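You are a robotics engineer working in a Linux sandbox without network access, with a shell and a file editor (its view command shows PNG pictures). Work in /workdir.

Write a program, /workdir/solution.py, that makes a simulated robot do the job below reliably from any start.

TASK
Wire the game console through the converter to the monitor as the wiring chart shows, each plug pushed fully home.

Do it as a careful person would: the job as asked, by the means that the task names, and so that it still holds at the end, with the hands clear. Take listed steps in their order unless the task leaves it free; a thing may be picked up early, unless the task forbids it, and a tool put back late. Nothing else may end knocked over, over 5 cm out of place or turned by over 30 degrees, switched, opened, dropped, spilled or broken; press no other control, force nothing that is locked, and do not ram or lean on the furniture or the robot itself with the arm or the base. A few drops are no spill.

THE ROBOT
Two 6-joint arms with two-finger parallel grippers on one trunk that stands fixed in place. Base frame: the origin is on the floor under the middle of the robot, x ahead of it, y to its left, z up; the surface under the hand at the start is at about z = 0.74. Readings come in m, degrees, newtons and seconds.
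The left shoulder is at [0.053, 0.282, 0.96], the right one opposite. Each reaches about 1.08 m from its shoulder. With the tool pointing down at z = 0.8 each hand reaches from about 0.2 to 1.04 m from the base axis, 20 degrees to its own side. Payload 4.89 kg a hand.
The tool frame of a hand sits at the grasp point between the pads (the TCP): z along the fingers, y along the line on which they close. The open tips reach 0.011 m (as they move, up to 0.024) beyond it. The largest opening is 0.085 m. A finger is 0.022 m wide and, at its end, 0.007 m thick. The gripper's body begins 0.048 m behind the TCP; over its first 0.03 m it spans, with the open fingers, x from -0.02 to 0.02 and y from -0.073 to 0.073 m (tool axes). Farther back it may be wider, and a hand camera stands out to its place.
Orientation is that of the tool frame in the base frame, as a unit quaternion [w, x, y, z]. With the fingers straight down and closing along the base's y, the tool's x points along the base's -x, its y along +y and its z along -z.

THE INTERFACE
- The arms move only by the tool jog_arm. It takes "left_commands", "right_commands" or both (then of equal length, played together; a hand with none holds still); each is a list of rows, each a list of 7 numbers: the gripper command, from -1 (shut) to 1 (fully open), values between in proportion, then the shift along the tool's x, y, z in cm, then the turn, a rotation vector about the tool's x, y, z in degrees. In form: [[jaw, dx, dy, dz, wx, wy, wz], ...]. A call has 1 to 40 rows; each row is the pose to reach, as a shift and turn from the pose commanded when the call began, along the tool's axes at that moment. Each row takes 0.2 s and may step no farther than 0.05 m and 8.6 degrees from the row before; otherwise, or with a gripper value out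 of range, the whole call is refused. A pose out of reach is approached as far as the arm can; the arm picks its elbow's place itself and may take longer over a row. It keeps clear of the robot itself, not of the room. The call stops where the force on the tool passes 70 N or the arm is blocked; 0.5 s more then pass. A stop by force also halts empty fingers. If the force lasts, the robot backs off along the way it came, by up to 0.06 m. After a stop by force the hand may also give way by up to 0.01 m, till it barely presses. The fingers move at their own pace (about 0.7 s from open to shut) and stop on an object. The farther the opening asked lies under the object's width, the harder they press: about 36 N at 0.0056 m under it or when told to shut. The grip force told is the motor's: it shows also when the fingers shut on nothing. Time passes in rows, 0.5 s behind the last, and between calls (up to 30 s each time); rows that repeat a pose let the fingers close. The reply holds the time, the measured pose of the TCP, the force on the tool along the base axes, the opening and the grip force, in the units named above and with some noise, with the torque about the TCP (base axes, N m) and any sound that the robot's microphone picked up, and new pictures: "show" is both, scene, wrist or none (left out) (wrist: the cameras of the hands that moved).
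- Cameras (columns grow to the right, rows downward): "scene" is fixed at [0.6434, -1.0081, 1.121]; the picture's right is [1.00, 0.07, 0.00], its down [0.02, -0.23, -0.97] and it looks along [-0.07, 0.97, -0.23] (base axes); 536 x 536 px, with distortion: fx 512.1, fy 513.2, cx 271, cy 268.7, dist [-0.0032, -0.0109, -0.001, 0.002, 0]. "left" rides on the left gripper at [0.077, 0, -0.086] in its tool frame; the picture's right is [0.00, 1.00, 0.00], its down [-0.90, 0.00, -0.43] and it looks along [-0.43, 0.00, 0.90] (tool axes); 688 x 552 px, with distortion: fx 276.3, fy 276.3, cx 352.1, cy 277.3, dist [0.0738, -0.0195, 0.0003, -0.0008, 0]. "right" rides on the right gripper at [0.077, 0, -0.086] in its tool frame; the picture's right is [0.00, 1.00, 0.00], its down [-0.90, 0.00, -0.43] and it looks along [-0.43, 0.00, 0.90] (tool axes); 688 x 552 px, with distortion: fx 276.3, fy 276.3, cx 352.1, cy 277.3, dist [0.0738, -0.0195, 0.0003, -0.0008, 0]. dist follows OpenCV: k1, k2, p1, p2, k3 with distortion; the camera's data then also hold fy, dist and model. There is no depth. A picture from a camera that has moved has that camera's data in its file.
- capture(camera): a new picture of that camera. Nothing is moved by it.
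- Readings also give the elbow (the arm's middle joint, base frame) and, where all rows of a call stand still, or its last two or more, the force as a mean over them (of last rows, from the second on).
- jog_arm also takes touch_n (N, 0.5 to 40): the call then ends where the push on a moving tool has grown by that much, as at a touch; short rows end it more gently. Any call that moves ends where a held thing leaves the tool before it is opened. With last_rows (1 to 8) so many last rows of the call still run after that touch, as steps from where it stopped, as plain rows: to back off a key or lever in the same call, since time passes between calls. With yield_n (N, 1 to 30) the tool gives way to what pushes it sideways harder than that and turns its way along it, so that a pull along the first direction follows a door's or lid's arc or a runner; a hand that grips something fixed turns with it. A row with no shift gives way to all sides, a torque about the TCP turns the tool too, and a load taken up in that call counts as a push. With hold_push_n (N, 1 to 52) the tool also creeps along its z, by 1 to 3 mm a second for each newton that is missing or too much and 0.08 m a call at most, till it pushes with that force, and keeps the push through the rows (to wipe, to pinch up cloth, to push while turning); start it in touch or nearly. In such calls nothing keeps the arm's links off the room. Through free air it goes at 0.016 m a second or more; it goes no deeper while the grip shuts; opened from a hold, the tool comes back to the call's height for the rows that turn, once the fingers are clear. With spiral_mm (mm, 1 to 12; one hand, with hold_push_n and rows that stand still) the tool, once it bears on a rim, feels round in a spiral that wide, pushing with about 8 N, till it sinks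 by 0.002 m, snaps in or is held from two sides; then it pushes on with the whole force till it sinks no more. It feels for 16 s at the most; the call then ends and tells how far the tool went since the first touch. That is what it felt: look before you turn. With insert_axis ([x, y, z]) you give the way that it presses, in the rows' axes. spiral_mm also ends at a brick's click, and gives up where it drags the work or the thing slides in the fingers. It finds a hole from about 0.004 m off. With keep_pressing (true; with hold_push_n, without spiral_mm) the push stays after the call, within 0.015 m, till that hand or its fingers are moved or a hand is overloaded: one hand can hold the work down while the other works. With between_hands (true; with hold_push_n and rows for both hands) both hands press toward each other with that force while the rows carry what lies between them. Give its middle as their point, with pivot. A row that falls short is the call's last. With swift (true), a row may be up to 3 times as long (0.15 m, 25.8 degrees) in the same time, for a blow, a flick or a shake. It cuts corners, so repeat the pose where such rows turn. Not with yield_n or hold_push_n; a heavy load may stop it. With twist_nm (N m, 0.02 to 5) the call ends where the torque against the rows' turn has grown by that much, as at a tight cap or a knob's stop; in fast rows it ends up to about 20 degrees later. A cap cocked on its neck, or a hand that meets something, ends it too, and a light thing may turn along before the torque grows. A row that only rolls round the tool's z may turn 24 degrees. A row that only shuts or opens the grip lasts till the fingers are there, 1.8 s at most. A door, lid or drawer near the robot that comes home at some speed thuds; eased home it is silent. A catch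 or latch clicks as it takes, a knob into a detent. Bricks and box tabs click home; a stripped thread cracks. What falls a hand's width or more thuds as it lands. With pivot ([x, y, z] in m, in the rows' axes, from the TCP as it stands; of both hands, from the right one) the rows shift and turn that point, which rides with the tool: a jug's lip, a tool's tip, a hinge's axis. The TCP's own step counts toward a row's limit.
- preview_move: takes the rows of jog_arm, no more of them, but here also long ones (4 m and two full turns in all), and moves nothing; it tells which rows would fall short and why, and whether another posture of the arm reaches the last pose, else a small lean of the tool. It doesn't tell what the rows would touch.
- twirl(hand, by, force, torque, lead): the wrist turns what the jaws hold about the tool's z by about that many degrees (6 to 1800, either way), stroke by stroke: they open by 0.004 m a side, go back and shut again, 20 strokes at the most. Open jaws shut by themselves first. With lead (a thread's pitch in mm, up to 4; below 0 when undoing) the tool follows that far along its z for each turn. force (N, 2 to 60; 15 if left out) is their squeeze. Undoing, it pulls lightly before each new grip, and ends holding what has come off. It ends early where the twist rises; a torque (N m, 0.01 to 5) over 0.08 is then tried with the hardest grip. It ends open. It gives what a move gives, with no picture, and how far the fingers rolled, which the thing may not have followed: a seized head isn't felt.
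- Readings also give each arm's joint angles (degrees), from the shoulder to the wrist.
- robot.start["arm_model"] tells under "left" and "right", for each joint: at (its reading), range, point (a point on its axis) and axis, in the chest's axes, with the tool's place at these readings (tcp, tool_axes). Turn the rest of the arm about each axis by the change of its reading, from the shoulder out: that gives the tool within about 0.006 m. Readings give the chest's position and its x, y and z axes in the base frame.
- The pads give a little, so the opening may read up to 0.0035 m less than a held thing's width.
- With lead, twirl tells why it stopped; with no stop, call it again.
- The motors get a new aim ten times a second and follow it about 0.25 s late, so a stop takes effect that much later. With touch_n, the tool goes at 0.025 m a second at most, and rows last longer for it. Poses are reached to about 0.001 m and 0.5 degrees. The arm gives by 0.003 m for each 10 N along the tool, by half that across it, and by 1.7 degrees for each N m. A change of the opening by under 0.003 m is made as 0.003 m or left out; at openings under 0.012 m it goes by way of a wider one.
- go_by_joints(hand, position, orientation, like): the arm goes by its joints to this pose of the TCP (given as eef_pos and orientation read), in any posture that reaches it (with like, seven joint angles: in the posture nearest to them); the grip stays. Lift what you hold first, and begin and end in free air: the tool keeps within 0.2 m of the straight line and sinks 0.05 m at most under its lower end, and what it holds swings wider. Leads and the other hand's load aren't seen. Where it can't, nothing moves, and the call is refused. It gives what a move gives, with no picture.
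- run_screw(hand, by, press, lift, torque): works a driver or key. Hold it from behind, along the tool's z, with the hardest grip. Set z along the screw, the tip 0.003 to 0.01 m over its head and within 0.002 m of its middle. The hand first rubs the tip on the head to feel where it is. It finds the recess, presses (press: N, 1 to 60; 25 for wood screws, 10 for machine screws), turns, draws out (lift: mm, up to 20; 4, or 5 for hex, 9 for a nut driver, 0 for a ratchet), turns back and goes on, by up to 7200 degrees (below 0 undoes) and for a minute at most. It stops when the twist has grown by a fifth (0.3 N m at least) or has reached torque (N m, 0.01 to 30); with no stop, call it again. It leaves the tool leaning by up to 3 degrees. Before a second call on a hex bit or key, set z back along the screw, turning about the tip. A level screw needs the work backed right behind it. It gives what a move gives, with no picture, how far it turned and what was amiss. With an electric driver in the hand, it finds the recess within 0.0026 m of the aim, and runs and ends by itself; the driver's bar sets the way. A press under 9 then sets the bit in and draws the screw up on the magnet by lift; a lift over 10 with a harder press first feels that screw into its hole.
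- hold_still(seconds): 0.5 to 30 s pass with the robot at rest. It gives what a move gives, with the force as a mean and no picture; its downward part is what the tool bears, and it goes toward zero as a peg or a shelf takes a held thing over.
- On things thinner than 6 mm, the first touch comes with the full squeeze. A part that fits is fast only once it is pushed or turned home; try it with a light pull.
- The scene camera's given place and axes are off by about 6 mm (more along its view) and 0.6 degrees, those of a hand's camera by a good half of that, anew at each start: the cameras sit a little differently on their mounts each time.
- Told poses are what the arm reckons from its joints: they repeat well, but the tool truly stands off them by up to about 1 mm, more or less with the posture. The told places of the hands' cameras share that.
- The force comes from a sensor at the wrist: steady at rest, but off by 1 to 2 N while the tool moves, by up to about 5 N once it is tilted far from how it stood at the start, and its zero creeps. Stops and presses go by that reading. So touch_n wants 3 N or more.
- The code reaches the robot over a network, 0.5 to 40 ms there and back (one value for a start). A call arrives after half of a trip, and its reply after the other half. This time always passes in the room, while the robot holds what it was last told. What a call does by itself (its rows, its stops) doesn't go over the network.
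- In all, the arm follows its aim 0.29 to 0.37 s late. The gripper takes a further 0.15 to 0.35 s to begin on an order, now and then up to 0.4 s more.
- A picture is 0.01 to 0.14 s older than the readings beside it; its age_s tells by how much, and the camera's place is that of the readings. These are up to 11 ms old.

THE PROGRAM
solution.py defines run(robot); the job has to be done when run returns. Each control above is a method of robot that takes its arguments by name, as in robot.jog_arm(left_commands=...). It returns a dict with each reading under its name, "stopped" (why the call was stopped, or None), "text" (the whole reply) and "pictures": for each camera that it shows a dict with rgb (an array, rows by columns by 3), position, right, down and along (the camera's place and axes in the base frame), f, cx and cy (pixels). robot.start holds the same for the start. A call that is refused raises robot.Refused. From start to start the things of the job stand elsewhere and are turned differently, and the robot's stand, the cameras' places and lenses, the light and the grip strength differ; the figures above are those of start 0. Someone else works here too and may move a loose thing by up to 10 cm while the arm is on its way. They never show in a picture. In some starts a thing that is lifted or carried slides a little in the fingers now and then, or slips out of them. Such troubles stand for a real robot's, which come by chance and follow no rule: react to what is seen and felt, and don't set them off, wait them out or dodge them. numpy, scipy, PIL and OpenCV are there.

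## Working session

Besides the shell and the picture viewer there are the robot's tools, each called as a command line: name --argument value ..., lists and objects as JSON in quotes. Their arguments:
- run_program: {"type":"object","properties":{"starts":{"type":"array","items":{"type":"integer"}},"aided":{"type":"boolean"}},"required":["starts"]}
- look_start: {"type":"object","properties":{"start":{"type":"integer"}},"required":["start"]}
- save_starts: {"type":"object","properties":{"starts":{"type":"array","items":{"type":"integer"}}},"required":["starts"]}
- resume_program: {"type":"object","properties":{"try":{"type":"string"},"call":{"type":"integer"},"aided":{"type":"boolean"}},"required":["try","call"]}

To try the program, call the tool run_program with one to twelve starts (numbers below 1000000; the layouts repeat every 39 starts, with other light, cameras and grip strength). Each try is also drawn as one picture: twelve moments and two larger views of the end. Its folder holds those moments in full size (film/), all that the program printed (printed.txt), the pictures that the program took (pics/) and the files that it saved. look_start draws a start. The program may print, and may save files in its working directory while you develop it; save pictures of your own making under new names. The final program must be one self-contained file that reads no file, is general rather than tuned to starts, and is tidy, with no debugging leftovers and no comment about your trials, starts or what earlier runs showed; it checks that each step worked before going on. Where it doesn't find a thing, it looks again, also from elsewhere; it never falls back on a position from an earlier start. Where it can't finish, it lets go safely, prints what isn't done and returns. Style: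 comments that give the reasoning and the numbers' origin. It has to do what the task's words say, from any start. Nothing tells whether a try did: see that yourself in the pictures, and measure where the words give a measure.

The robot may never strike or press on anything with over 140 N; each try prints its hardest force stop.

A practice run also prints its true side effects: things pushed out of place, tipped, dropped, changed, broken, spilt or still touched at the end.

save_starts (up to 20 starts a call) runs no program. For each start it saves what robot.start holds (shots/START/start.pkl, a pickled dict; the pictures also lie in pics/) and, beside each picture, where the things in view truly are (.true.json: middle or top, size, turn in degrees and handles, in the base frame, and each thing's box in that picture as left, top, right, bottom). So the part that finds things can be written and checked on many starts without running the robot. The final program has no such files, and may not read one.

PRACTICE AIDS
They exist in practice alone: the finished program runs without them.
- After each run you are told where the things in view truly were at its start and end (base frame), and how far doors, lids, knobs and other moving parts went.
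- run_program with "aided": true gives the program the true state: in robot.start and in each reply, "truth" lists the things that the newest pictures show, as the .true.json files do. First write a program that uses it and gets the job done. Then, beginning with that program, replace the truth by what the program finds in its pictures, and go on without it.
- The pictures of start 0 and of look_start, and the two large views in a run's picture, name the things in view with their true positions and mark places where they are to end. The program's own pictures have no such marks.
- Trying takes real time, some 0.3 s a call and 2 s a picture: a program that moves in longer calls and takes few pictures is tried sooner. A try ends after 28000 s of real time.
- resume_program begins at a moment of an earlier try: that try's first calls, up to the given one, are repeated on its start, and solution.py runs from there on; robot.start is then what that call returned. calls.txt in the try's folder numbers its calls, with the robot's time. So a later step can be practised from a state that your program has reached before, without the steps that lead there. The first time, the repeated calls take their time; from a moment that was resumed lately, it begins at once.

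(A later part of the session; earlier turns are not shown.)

View /workdir/view/a.png

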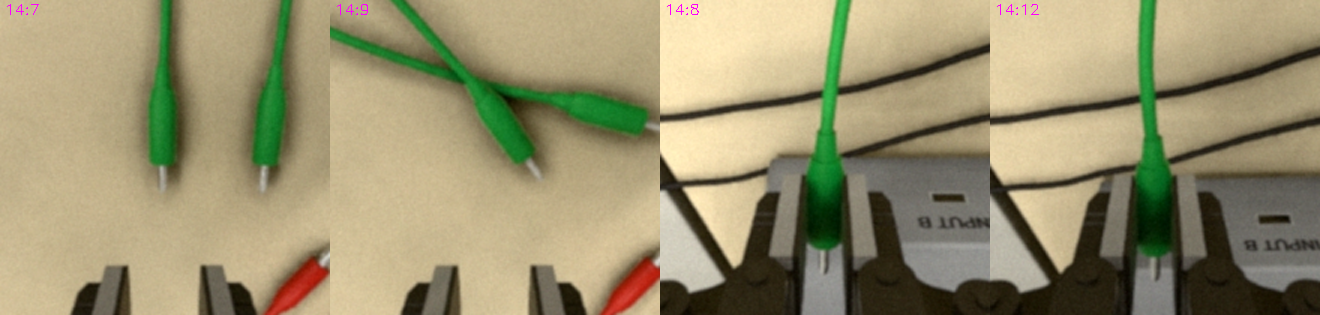

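```bash
cd /workdir; ls; wc -l src/*.py; cat src/p0*.py src/p4*.py
```

```text
body.py
build.sh
lg
lib0.py
mv.py
pics
runs
shots
sm
sol.py
solution.py
src
src_014
start0
tools
view
   85 src/dev.py
   66 src/p0_head.py
  167 src/p1_hand.py
  147 src/p2_things.py
  257 src/p3_see.py
  192 src/p4_arm.py
  767 src/p5_job.py
   18 src/x1.py
   17 src/x2.py
   28 src/x3.py
   17 src/x4.py
   14 src/x5.py
   14 src/xh.py
 1789 total
"""Wire the game console through the converter to the monitor.

Lengths are in millimetres and angles in degrees, in the robot's base frame
unless a comment says otherwise.
"""
import contextlib
import functools
import itertools
from dataclasses import dataclass, replace

import cv2
import numpy as np
from PIL import Image, ImageDraw, ImageFont
from scipy import fft, ndimage, optimize, spatial
from scipy.spatial.transform import Rotation

TABLE = 740.0   # height of the bench top
UP = np.array([0.0, 0.0, 1.0])


# ------------------------------------------------------------------ geometry

def ahead(heading):
    """Level unit vector of a heading (0 is the base's x, 90 its y)."""
    return np.array([np.cos(np.radians(heading)), np.sin(np.radians(heading)), 0.0])


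def bearing(vector):
    return np.degrees(np.arctan2(vector[1], vector[0]))


def wrap(angle):
    return (angle + 180.0) % 360.0 - 180.0


def at_height(point, z):
    return np.array([point[0], point[1], z], float)


def turn(axes, angles):
    return Rotation.from_euler(axes, angles, degrees=True).as_matrix()


def lattice(*ranges):
    """All combinations of the given values, one to a row."""
    return np.stack(np.meshgrid(*ranges, indexing='ij'), -1).reshape(-1, len(ranges))


def disc(radius):
    size = 2 * int(round(radius)) + 1
    return cv2.getStructuringElement(cv2.MORPH_ELLIPSE, (size, size))


def grown(mask, radius):
    return cv2.dilate(mask.astype(np.uint8), disc(radius)) > 0


def sample(image, pixels, outside=0.0):
    """Values of a one-channel picture at (column, row) places."""
    return ndimage.map_coordinates(image, [pixels[..., 1], pixels[..., 0]],
                                   order=1, cval=outside)


def tempered(misfits, scale):
    """Misfits flattened beyond a scale, so that outliers do not pull a fit."""
    return np.sign(misfits) * scale * np.sqrt(np.log1p((misfits / scale) ** 2))


# ------------------------------------------------------------------- the arms

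FLIP = np.diag([-1.0, 1.0, -1.0])
GIVE = 0.3   # mm that the arm gives way for each newton; up to twice that at full stretch


class Setback(Exception):
    """A step did not work and has to be tried afresh."""


@dataclass(frozen=True, eq=False)
class Pose:
    """A pose of the tool. At lean 0 the fingers point down, the camera is behind
    them and a held plug points along the heading; a lean swings the fingertips
    ahead. Headings are not wrapped, since the wrist has an end stop."""
    place: np.ndarray
    heading: float
    lean: float = 0.0
    roll: float = 0.0

    @property
    def axes(self):
        return turn('ZYX', [self.heading, -self.lean, self.roll]) @ FLIP

    def moved(self, forward=0.0, left=0.0, up=0.0):
        shift = forward * ahead(self.heading) + left * ahead(self.heading + 90) + up * UP
        return replace(self, place=self.place + shift)

    def at_least(self, height):
        """The same pose, raised if the TCP is less than this high above the bench."""
        return replace(self, place=at_height(self.place, max(self.place[2], TABLE + height)))

    def towards(self, other, share):
        return Pose(*((1 - share) * a + share * b for a, b in zip(vars(self).values(), vars(other).values())))

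    def angle_to(self, other):
        return np.linalg.norm([self.heading - other.heading, self.lean - other.lean, self.roll - other.roll])


class Arm:
    """One arm: its readings, its reach and its moves."""

    def __init__(self, robot, side):
        self.robot, self.side = robot, side
        model = robot.start['arm_model'][side]
        chest, chest_axes = 1000 * np.array(robot.start['chest position']), np.array(robot.start['chest axes'])
        self.rest = np.array(model['at'])
        self.limits = np.array(model['range'])
        self.pivots = chest + 1000 * np.array(model['point']) @ chest_axes
        self.shafts = np.array(model['axis']) @ chest_axes
        self.base = self.pivots[0]
        self.pose, self.snaps, self.pops = Pose(self.base, 0.0), 0, 0
        self.read(robot.start)
        self.first_pose = self.aim = self.pose
        self.arrivals = 1   # how many readings the estimate of the aim rests on
        self.jaw = 1.0
        # Parked, the hand is drawn back to its own shoulder and swung 45 degrees outward.
        heading = bearing(self.pose.place - self.base) + 45 * np.sign(self.base[1])
        self.parked = Pose(at_height(self.base + 290 * ahead(heading), TABLE + 400), heading)
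        self.parked_points = np.vstack([self.skeleton(self.parked), self.parked.place])
        self.mount, self.open_pictures = None, [robot.start['pictures'][side]]

    def read(self, reply):
        self.reply = reply
        axes = Rotation.from_quat(np.roll(reply[self.side + '_orientation'], -1)).as_matrix()
        heading, pitch, roll = Rotation.from_matrix(axes @ FLIP).as_euler('ZYX', degrees=True)
        self.pose = Pose(1000 * np.array(reply[self.side + '_eef_pos']),
                         self.pose.heading + wrap(heading - self.pose.heading), -pitch, roll)
        self.force = np.array(reply[self.side + '_force'])
        self.opening = 1000 * reply[self.side + '_grip_width']
        self.snaps += str(reply.get('heard')).count('snap')   # a plug going home
        self.pops += str(reply.get('heard')).count('pop')     # a plug coming out

    def swing(self, pose):
        """By how much the arm turns on its base from the start to a pose."""
        return wrap(bearing(pose.place - self.base) - bearing(self.first_pose.place - self.base))

    def unwrapped(self, pose):
        """The same pose with the heading that is nearest the middle of the wrist's range."""
        middle = self.first_pose.heading + self.swing(pose) - self.rest[6] * self.shafts[6, 2]
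        return replace(pose, heading=middle + wrap(pose.heading - middle))

    def eased(self, pose, shift):
        """A pose shifted towards the middle of the arm's range, 550 from its base."""
        outward = at_height(pose.place - self.base, 0)
        reach = np.linalg.norm(outward)
        return replace(pose, place=pose.place + np.sign(550 - reach) * shift * outward / reach)

    def near(self, pose):
        """The same pose with the heading that takes the least turn from here."""
        return replace(pose, heading=self.aim.heading + wrap(pose.heading - self.aim.heading))

    def skeleton(self, pose):
        """Points along the middle of the forearm and wrist with the tool at a pose,
        or None if the arm does not get there with some play left in each joint."""
        swing, angles = self.swing(pose), self.rest.copy()
        angles[0] += swing * self.shafts[0, 2]
        angles[6] += (pose.heading - self.first_pose.heading - swing) * self.shafts[6, 2]
        wanted = pose.axes @ self.first_pose.axes.T
        for _ in range(15):   # Newton's method; a radian of the tool's turn counts as 200 mm
            steps = Rotation.from_rotvec(self.shafts * (angles - self.rest)[:, None], degrees=True).as_matrix()
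            axes, shift, joints, shafts = np.eye(3), np.zeros(3), [], []
            for pivot, shaft, step in zip(self.pivots, self.shafts, steps):
                joints.append(axes @ pivot + shift)
                shafts.append(axes @ shaft)
                axes = axes @ step
                shift = joints[-1] - axes @ pivot
            tcp = axes @ self.first_pose.place + shift
            miss = np.r_[pose.place - tcp, 200 * Rotation.from_matrix(wanted @ axes.T).as_rotvec()]
            if np.linalg.norm(miss) < 0.5:
                break
            slopes = np.c_[np.cross(shafts, tcp - joints), 200 * np.array(shafts)].T
            change = np.degrees(np.linalg.lstsq(slopes, miss, rcond=None)[0])
            angles += change * min(1.0, 25 / abs(change).max())
        else:
            return None
        play = np.delete(np.minimum(angles - self.limits[:, 0], self.limits[:, 1] - angles), 2)   # the third is rigid
        if (play < 2).any() or not 18 < angles[3] < 155:   # neither stretched out nor folded onto itself
            return None
        return np.vstack([np.linspace(joints[3], joints[4], 6), joints[5:]])

    def move(self, *poses, step=45.0, opening=None, **options):
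        """Go through poses in rows of 0.2 s that are step mm and 7.5 degrees long at
        most. Returns False if the move was stopped or fell short."""
        if opening is not None:
            self.set_opening(opening)
        path, start = [], self.aim
        for end in poses:
            count = np.ceil(max(np.linalg.norm(end.place - start.place) / step, start.angle_to(end) / 7.5) - 0.01)
            path += [start.towards(end, share) for share in np.arange(1, count + 1) / count]
            start = end
        while path:
            count = 1   # a call takes 40 rows, and its turns must stay under half a circle
            while count < min(len(path), 39) and self.aim.angle_to(path[count]) < 170:
                count += 1
            if not self.jog(path[:count] + [path[count - 1]], **options):
                return False
            path = path[count:]
        return True

    def jog(self, poses, **options):
        """One call. Its rows count from the arm's aim, which is not told. Each
        arrival in free air shows the aim to within a millimetre, so they are averaged."""
        axes, goal = self.aim.axes, poses[-1]
        rows = [[self.jaw, *((pose.place - self.aim.place) @ axes / 10).tolist(),
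                 *Rotation.from_matrix(axes.T @ pose.axes).as_rotvec(degrees=True).tolist()] for pose in poses]
        try:
            self.read(self.robot.jog_arm(**{self.side + '_commands': rows}, **options))
        except self.robot.Refused as refusal:
            raise Setback(f'a move was refused ({refusal})') from refusal
        load = np.linalg.norm(self.force)
        arrived = (not self.reply['stopped'] and goal.angle_to(self.pose) < 3
                   and np.linalg.norm(goal.place - self.pose.place) < 3 + 2 * GIVE * load)
        if not arrived or 'hold_push_n' in options:
            goal, self.arrivals = self.pose, 1
        elif load < 4 and goal is not self.aim:
            self.arrivals = min(self.arrivals + 1, 4)
            goal = goal.towards(self.pose, 1 / self.arrivals)
        self.aim = goal
        return arrived

    def set_opening(self, opening):
        self.jaw = float(np.clip(2 * opening / FULL_OPENING - 1, -1, 1))

    def grip(self, opening):
        """Only work the fingers; such a row lasts until they are there."""
        self.set_opening(opening)
        self.jog([self.aim])

    def look(self):
        """A picture at rest. The first ones with open fingers also calibrate the camera."""
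        self.jog([self.aim] * 2, show='wrist')
        picture = self.reply['pictures'][self.side]
        fresh = self.opening > FULL_OPENING - 0.5 and len(self.open_pictures) < 4
        if fresh:
            self.open_pictures.append(picture)
        if fresh or self.mount is None:
            self.mount = calibrate_mount(self.open_pictures)
        return View(picture, self.pose.place, self.pose.axes, self.mount, self.opening)


@functools.lru_cache
def hand_points(opening):
    """Points all over the hand in the tool frame: the gripper, the camera's
    housing, the box opposite it and the wrist above them."""
    parts = gripper_parts(opening) + [lattice([40, 100], [-22, 22], [-120, -85]),
                                      lattice([-55, -30], [-20, 20], [-125, -88]),
                                      lattice([-40, 40], [-40, 40], [-290, -100])]
    points = np.vstack([(part[:, None] + part[None]).reshape(-1, 3) / 2 for part in parts])
    return points[np.unique(np.round(points / 5), axis=0, return_index=True)[1]]
```

```bash
cd /workdir; sed -n 1,420p src/p5*.py
```

```text
# -------------------------------------------------------------------- the job

GRIP_BACK = 15.0      # the pads' middle lies this far behind a plug's front: 4 mm stay free
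TIP_GAP = 3.8         # between the fingertips and the bench: they pass over a cord, 4 thick
SLACK = 10.0          # by which the fingers open wider than a plug
TRAVEL_HEIGHT = 110   # of the TCP: the fingertips pass over the devices and all cords
CARRY_HEIGHT = 100    # a little less with a plug, so that its lead is not lifted far
TRIES = 6             # for each plug


@dataclass(frozen=True)
class Port:
    """A socket that the chart wants a plug in."""
    model: Model
    socket: Socket

    def __str__(self):
        return f'{self.model.name} {self.socket.label}'


# Each lead's two ports, the left one first.
PORTS = {colour: [Port(model, next(s for s in model.sockets if s.label == label)) for model, label in ends]
         for colour, ends in CHART.items()}
# The stages of the work. The long sound lead lies outermost, where the loops of
# the short leads come to rest, so it goes before them. Its monitor end draws it
# onto the bench, whereas its console end alone could push it over the edge.
STAGES = [[PORTS['green'][1]],
          [PORTS['blue'][1], PORTS['blue'][0], PORTS['green'][0]],
          [PORTS['black'][1], PORTS['red'][1], PORTS['red'][0], PORTS['black'][0]]]
ORDER = [port for stage in STAGES for port in stage]


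def fingertips_at(spot, heading, lean, opening, gap):
    """The pose that has the middle of the fingertips over a spot and their lowest
    edge a gap above the bench."""
    pose = Pose(UP, heading, lean)
    tips = at_height(spot, TABLE + gap + 11 * abs(np.sin(np.radians(lean))))
    return replace(pose, place=tips - tip_reach(opening) * pose.axes[:, 2])


@dataclass(frozen=True)
class Hold:
    """How a plug sits in the hand: the tool's lean with the plug level, and the
    plug's front in the tool frame."""
    kind: Kind
    lean: float
    front: np.ndarray

    @classmethod
    def planned(cls, kind, lean):
        """Leaning pads meet a plug with a corner only, so they have to go lower."""
        plug = Plug(kind, (TABLE + kind.height / 2) * UP, 0.0)
        pose = fingertips_at(plug.point(-GRIP_BACK), 0.0, lean, kind.width, max(TIP_GAP - 0.1 * lean, 1.5))
        return cls(kind, lean, (plug.front - pose.place) @ pose.axes)

    def pose(self, plug):
        """The tool's pose that has a plug at its place in the fingers."""
        pose = Pose(plug.front, plug.heading, self.lean)
        return replace(pose, place=plug.front - pose.axes @ self.front)

    def parts_at(self, pose):
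        axes = turn('ZYX', [pose.heading, self.lean - pose.lean, pose.roll])
        return [pose.place + pose.axes @ self.front + part @ axes.T for part in self.kind.parts()]


@dataclass(frozen=True)
class Pinch:
    """A spot where the fingers can take hold of a lead just to move it."""
    place: np.ndarray
    heading: float
    width: float
    gap: float       # under the fingertips; thin parts want them right on the bench
    penalty: float   # the body follows the fingers best


class Clutter:
    """Maps of the bench round a plug, with a pixel for each square millimetre:
    one of its own lead, and one of the other cords and plugs."""
    SPAN = 150
    UNSEEN = 0.04   # cords cover about this share of the bench

    def __init__(self, plug, view, hidden):
        self.plug, kind = plug, plug.kind
        left, forward = np.meshgrid(*[np.arange(-self.SPAN, self.SPAN + 1.0)] * 2, indexing='ij')
        ground = plug.point(forward, left) + (3 - kind.height / 2) * UP
        tip = plug.point(*lattice([0, kind.tip], [-kind.mouth[0] / 2, kind.mouth[0] / 2]).T)
        body = grown(view.cover([*plug.parts(), tip]), 4)
        behind = abs(left) < 6 + 0.5 * (-forward - kind.length)
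        self.own = view.resample(view.colours[kind.colour] * ~hidden, ground)
        self.others = self.UNSEEN * (1 - view.resample(view.clear.astype(np.float32), ground))
        for colour, share in view.colours.items():
            own = colour == kind.colour
            itself = body & (own or colour == 'black')   # its shadow and tip can look black
            share = cv2.morphologyEx(share * ~(hidden | itself), cv2.MORPH_OPEN, disc(1))
            self.others += (view.resample(share, ground) > 0.5) & ~(behind & own)

    def cells(self, points):
        return ((points - self.plug.front) @ turn('z', self.plug.heading))[..., :2] + self.SPAN

    def within(self, middle, heading, length, width):
        """The square millimetres of other leads in a rectangle."""
        grid = lattice(np.arange(-length / 2, length / 2), np.arange(-width / 2, width / 2), [0])
        return sample(self.others, self.cells(middle + grid @ turn('z', heading).T), self.UNSEEN).sum()

    def under_fingers(self, middle, heading, width, margin=0):
        """Each finger is 22 by 7 mm; a millimetre or two are added all round."""
        return self.within(middle, heading, 26 + 2 * margin, width + SLACK + 16 + 2 * margin)

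    def round_plug(self, plug, margin=0):
        """What the fingers would catch on a plug, or what lies under or over it."""
        kind = plug.kind
        return (self.under_fingers(plug.point(-GRIP_BACK), plug.heading, kind.width, margin)
                + self.within(plug.point((kind.tip - kind.length - 8) / 2), plug.heading,
                              kind.tip + kind.length + 8 + 2 * margin, kind.width + 2 * margin))

    def pinches(self):
        """The plug's body, sleeve and tip, and spots along its cord as far as that can be followed."""
        plug, kind = self.plug, self.plug.kind
        place, heading = plug.point(-kind.length - 12), plug.heading
        spots = [Pinch(plug.point(-GRIP_BACK), heading, kind.width, TIP_GAP, 0),
                 Pinch(place, heading, 6.5, 0, 20),
                 Pinch(plug.point(12), heading, kind.mouth[0], 0, 30)]
        for step in range(1, 8):
            headings = heading + np.arange(-30, 31, 3)
            lines = place - np.linspace(4, 14, 6)[:, None, None] * np.array([ahead(h) for h in headings])
            shares = sample(self.own, self.cells(lines)).mean(0)
            if shares.max() < 0.5:
                break
            heading = np.average(headings, weights=np.maximum(shares - 0.8 * shares.max(), 0))
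            place = place - 10 * ahead(heading)
            if step >= 2:
                spots.append(Pinch(place, heading, 4, 0, 30 + 8 * step))
        return spots


class Wiring:
    def __init__(self, robot):
        self.arms = [Arm(robot, 'right'), Arm(robot, 'left')]   # the right one is nearer the work
        self.arm = None         # the one at work; the other is parked
        self.devices = {}
        self.loose = []         # plugs seen lying on the bench
        self.duds = []          # places where the fingers found no plug
        self.seated = set()     # ports that hold their plug
        self.spared = set()     # those of them that the hand keeps away from
        self.doubts = dict.fromkeys(ORDER, 0)   # how often each has been seen to again

    # -- getting about

    def obstacles(self):
        things = list(self.devices.values())
        if CONVERTER in self.devices:
            things.append(replace(self.devices[CONVERTER], model=WALL))
        for port in (port for port in self.spared if port.model in self.devices):
            offset, kind = port.socket.offset, port.socket.kind   # a push on the cord's first 40 mm prises a plug out
            box = (offset - kind.width / 2, offset + kind.width / 2, -kind.length - 40, 0, SOCKET_HEIGHT + kind.height / 2)
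            things.append(replace(self.devices[port.model], model=Model('plug', (), (box,))))
        return things

    def room(self, pose, opening):
        """The least distance between the hand and an obstacle."""
        points = pose.place + hand_points(round(opening)) @ pose.axes.T
        return min((thing.distance(points).min() for thing in self.obstacles()), default=np.inf)

    def other(self, arm):
        return self.arms[1 - self.arms.index(arm)]

    def reaches(self, arm, *poses):
        """Whether an arm gets to poses with its forearm and wrist (60 mm in
        radius) clear of the obstacles and of the parked arm."""
        for pose in poses:
            points = arm.skeleton(arm.unwrapped(pose))
            if (points is None or any(thing.distance(points).min() < 65 for thing in self.obstacles())
                    or spatial.distance.cdist([*points, pose.place], self.other(arm).parked_points).min() < 160):
                return False
        return True

    def go(self, arm, pose, opening=None, height=TRAVEL_HEIGHT, **options):
        """Go up, over and down to a pose, as low as the obstacles allow."""
        pose, widest = arm.unwrapped(pose), max(arm.opening, opening or 0)
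        if len(self.devices) < len(MODELS):
            height = 270   # over the tallest, wherever it stands
        for level, shift in lattice([height, height + 50, height + 100, 290], [0, 40, 80]):
            start, end = (arm.eased(p.at_least(level), shift) for p in (arm.aim, pose))
            way = [start.towards(end, share) for share in np.linspace(0, 1, 15)]
            if all(self.room(p, widest) > 8 for p in way) and self.reaches(arm, *way):
                break
        else:
            raise Setback('there is no clear way for the arm')
        if arm.aim.place[2] < TABLE + 80:   # straight out from among the cords, with the fingers as they are
            arm.move(arm.aim.at_least(85), **options)
        return arm.move(start, end, pose, opening=opening, **options)

    def travel(self, pose, opening):
        if not self.go(self.arm, pose, opening):
            raise Setback('the hand did not arrive')

    def park(self, arm):
        if not self.go(arm, arm.parked, FULL_OPENING):
            raise Setback('an arm did not get out of the way')

    def use(self, arm):
        if arm is not self.arm:
            self.park(self.other(arm))
            self.arm = arm

    def look_from(self, pose):
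        """A picture with open fingers from a pose, or from as near it as an arm gets."""
        for arm in self.arms:
            for near in (arm.eased(pose, shift) for shift in (0, 40, 80)):
                if self.room(near, FULL_OPENING) > 15 and self.reaches(arm, near):
                    self.use(arm)
                    self.travel(near, FULL_OPENING)
                    return arm.look()
        return None

    # -- the devices

    def taken(self):
        return {model: [port.socket for port in self.seated if port.model is model] for model in MODELS}

    def seated_plug(self, port):
        device = self.devices[port.model]
        return Plug(port.socket.kind, device.mouth(port.socket), device.heading)

    def behind_devices(self, view, but=None):
        """Mask of the pixels that the known devices fill."""
        mask = np.zeros(view.shape, bool)
        for device in (device for model, device in self.devices.items() if model is not but):
            mask |= device.hides(view)
        return mask

    def spot_devices(self, view):
        """Add the missing devices that a picture shows. A front that is partly
        hidden counts only once the others, which could be taken for it, are known."""
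        facing = self.arm.pose.heading
        while len(self.devices) < len(MODELS):
            missing = [model for model in MODELS if model not in self.devices]
            found = search_devices(view, self.behind_devices(view), missing, view.place + 300 * ahead(facing),
                                   420, facing + np.arange(-60, 61, 2), self.taken())
            for device in sorted(found.values(), key=lambda d: -d.score):
                inside = device.point(np.arange(-70, 71, 10), 30, 10)
                if (device.score > 0.86 and device.shown > (0.85 if len(missing) > 1 else 0.45)
                        and all(other.distance(inside).min() > 0 for other in self.devices.values())):
                    self.devices[device.model] = device
            if len(self.devices) + len(missing) == len(MODELS):
                return

    def find_devices(self):
        """Look over the bench until each device's front has been seen. The hands
        start above the work, so the search starts between them."""
        self.devices = {model: device for model, device in self.devices.items() if device.score > 0}
        middle = at_height(sum(arm.first_pose.place for arm in self.arms) / 2, TABLE + 270)
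        for swing, aside, back in ((0, 0, 60), (0, -150, 60), (0, 150, 60), (-35, 0, 60), (35, 0, 60),
                                   (0, 0, -60), (-35, -150, 0), (35, 150, 0), (0, 0, 160)):
            missing = [model for model in MODELS if model not in self.devices]
            if not missing:
                return
            pose = Pose(middle, 20 + swing, 25).moved(-back, aside)
            if self.devices:   # the devices stand in a row, some 220 mm apart
                known = self.devices.get(CONVERTER) or next(iter(self.devices.values()))
                along = 220 * (MODELS.index(missing[0]) - MODELS.index(known.model))
                pose = Pose(known.point(along, 270, -120), known.heading + swing, 25).moved(-back, aside / 2)
            view = self.look_from(pose)
            if view is not None:
                self.spot_devices(view)
        if len(self.devices) < len(MODELS):
            raise Setback('a device is not in sight')

    def refit(self, view, model, held=()):
        """Update a device's place from a close picture. If it is not there, its
        score becomes 0, and it is looked for afresh before the next step."""
        hidden = self.behind_devices(view, model) | grown(view.cover(held), 5)
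        device = fit_device(view, hidden, self.devices[model], self.taken()[model])
        if device.score < 0.8:
            device = search_devices(view, hidden, [model], device.origin, 130,
                                    device.heading + np.arange(-30, 31, 2), self.taken())[model]
            if device.score < 0.88 or device.shown < 0.45:
                device = replace(self.devices[model], score=0.0)
        self.devices[model] = device
        return device.score > 0

    def access(self, monitor):
        """How far the converter stands from the hand and the cord at the
        monitor's nearest socket."""
        socket = monitor.model.sockets[0]
        home = Hold.planned(socket.kind, 0).pose(Plug(socket.kind, monitor.mouth(socket), monitor.heading))
        hand = hand_points(round(socket.kind.width + SLACK)) @ home.axes.T
        cord = monitor.point(socket.offset - 4, SOCKET_HEIGHT, np.arange(-80, 0, 10))
        points = np.vstack([home.place + hand, home.moved(-socket.kind.tip - 12).place + hand, cord])
        return self.devices[CONVERTER].distance(points).min()

    def slide_path(self):
        """The shortest slide of the monitor to its right that frees its sockets. On
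        the way it is turned into line as far as two fingers can, 0.3 degrees a mm."""
        converter, depth = self.devices[CONVERTER], MONITOR.boxes[0][3]
        path = [self.devices[MONITOR]]
        while self.access(path[-1]) < 12 and len(path) < 30:
            last = path[-1]
            middle = last.point(5, 0, depth / 2)
            for angle in (np.clip(wrap(converter.heading - last.heading), -1.5, 1.5), 0):
                heading = last.heading + angle
                step = replace(last, origin=middle - depth / 2 * ahead(heading), heading=heading)
                if converter.distance(step.point(np.arange(-114, 115, 4), 0)).min() > 4:
                    break
            path.append(step)
        return path

    def make_room(self):
        """Where the monitor stands behind the converter, slide it out sideways,
        with both fingertips against the side of its base."""
        opening, lean = 70, 18   # the lean keeps the hand off the screen

        def against(monitor, roll, gap=0):
            skew = np.degrees(np.arctan(np.sin(np.radians(lean)) * np.tan(np.radians(roll))))
            pose = Pose(UP, monitor.heading - 90 - skew, lean, roll)   # both tips touch at once
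            return replace(pose, place=monitor.point(-114 - gap, 34, 62) - pose.axes @ [-11, 0, tip_reach(opening)])

        for _ in range(3):
            if self.access(self.devices[MONITOR]) > 3:
                return
            path = self.slide_path()
            for arm, roll in itertools.product(self.arms, (0, 10, 20, 30)):   # a roll lengthens the reach
                start = against(path[0], roll, 12)
                if self.room(start, opening) > 2 and self.reaches(arm, start, start.moved(up=70), against(path[-1], roll)):
                    break
            else:
                raise Setback('the hand cannot get beside the monitor')
            self.use(arm)
            self.travel(start.moved(up=70), opening)
            if arm.move(arm.near(start), step=10, touch_n=8):
                arm.move(*(arm.near(against(monitor, roll, -3)) for monitor in path), step=6, touch_n=38)
            # The fingertips tell how far the monitor has come; a picture then tells it exactly.
            self.devices[MONITOR] = min(path, key=lambda m: np.linalg.norm(against(m, roll).place - arm.pose.place))
            arm.move(arm.aim.moved(-15), arm.aim.moved(-15, 0, 80))
            view = self.look_from(Pose(self.devices[MONITOR].point(0, 200, -130), path[-1].heading, 20))
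            if view is None or not self.refit(view, MONITOR):
                raise Setback('the monitor is not where it was pushed to')
            self.note_plugs(view)

    # -- the loose plugs

    def bench(self):
        return replace(self.devices[CONVERTER], model=BENCH)

    def hidden(self, view):
        """Where devices and the plugs in them stand in a picture."""
        plugs = view.cover([part for port in self.seated for part in self.seated_plug(port).parts()])
        return self.behind_devices(view) | grown(plugs, 3)

    def note_plugs(self, view):
        """Replace what is known of loose plugs by what a picture shows."""
        hidden = self.hidden(view)
        sure = (view.clear & ~hidden).astype(np.float32)
        seen = find_plugs(view, hidden, self.bench())
        kept = [plug for plug in self.loose if sample(sure, view.project(plug.parts()[0])).mean() < 0.9]
        self.loose = distinct(seen + kept)
        return seen

    def forget(self, plug):
        self.loose = [p for p in self.loose
                      if p.kind is not plug.kind or np.linalg.norm(p.middle - plug.middle) > plug.kind.width]

    def needed(self, kind):
        return sum(port.socket.kind is kind and port not in self.seated for port in ORDER)

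    def candidates(self, kind):
        """The loose plugs of a kind: the likeliest ones, as many as are still needed.
        A raised bend of cord can pass for a plug until the fingers have tried it."""
        def doubt(plug):
            return 0.15 * sum(np.linalg.norm(plug.middle - dud) < 25 for dud in self.duds) - plug.score

        return sorted((plug for plug in self.loose if plug.kind is kind), key=doubt)[:self.needed(kind)]

    def survey(self, kinds):
        """Look over the bench before the devices until the plugs of these kinds are clear."""
        row = self.devices[CONVERTER]
        for along, out, height, swing in ((0, 150, 270, 0), (190, 110, 210, 0), (-170, 110, 210, 0),
                                          (140, 230, 200, 20), (-120, 230, 200, -20),
                                          (260, 40, 250, -30), (-260, 120, 230, 50)):
            if all(sum(plug.score > 0.66 for plug in self.candidates(kind)) == self.needed(kind) for kind in kinds):
                return
            view = self.look_from(Pose(row.point(along, height, -out), row.heading + swing, 10))
            if view is not None:
                self.note_plugs(view)

    def plug_for(self, port):
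        """The loose plug meant for a port. Of two like plugs, the one on the left, seen
        from the cord, goes to the left socket, so that the lead does not cross itself."""
        plugs = self.candidates(port.socket.kind)
        if len(plugs) == 2:
            pointing = bearing(ahead(plugs[0].heading) + ahead(plugs[1].heading))
            plugs.sort(key=lambda plug: -plug.front @ ahead(pointing + 90))
            return plugs[PORTS[port.socket.kind.colour].index(port)]
        return plugs[0] if plugs else None

    def covers(self, port):
        """How many other loose plugs the cord from a port would come to lie over."""
        device, own = self.devices[port.model], self.plug_for(port)
        count = 0
        for plug in (plug for kind in KINDS for plug in self.candidates(kind) if plug is not own):
            aside, _, depth = (plug.middle - device.mouth(port.socket)) @ device.axes.T
            count += ramp(abs(aside), 65, 40) * ramp(-depth, 200, 100)
        return count

    # -- taking a plug

    def plan(self, plug, port, margin=2.0):
        """An arm and a hold that suit both the plug and its socket, or None. A lean
        lengthens the reach, but leaves less of the pads on the plug."""
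        for leans in ((0, 10, 20), (30,)):
            for arm, lean in itertools.product(self.arms, leans):
                hold = Hold.planned(plug.kind, lean)
                grasp, home = hold.pose(plug), hold.pose(self.seated_plug(port))
                if (self.room(grasp, plug.kind.width + SLACK) > margin
                        and self.reaches(arm, home.moved(8), grasp, grasp.moved(up=60))):
                    return arm, hold
        return None
```

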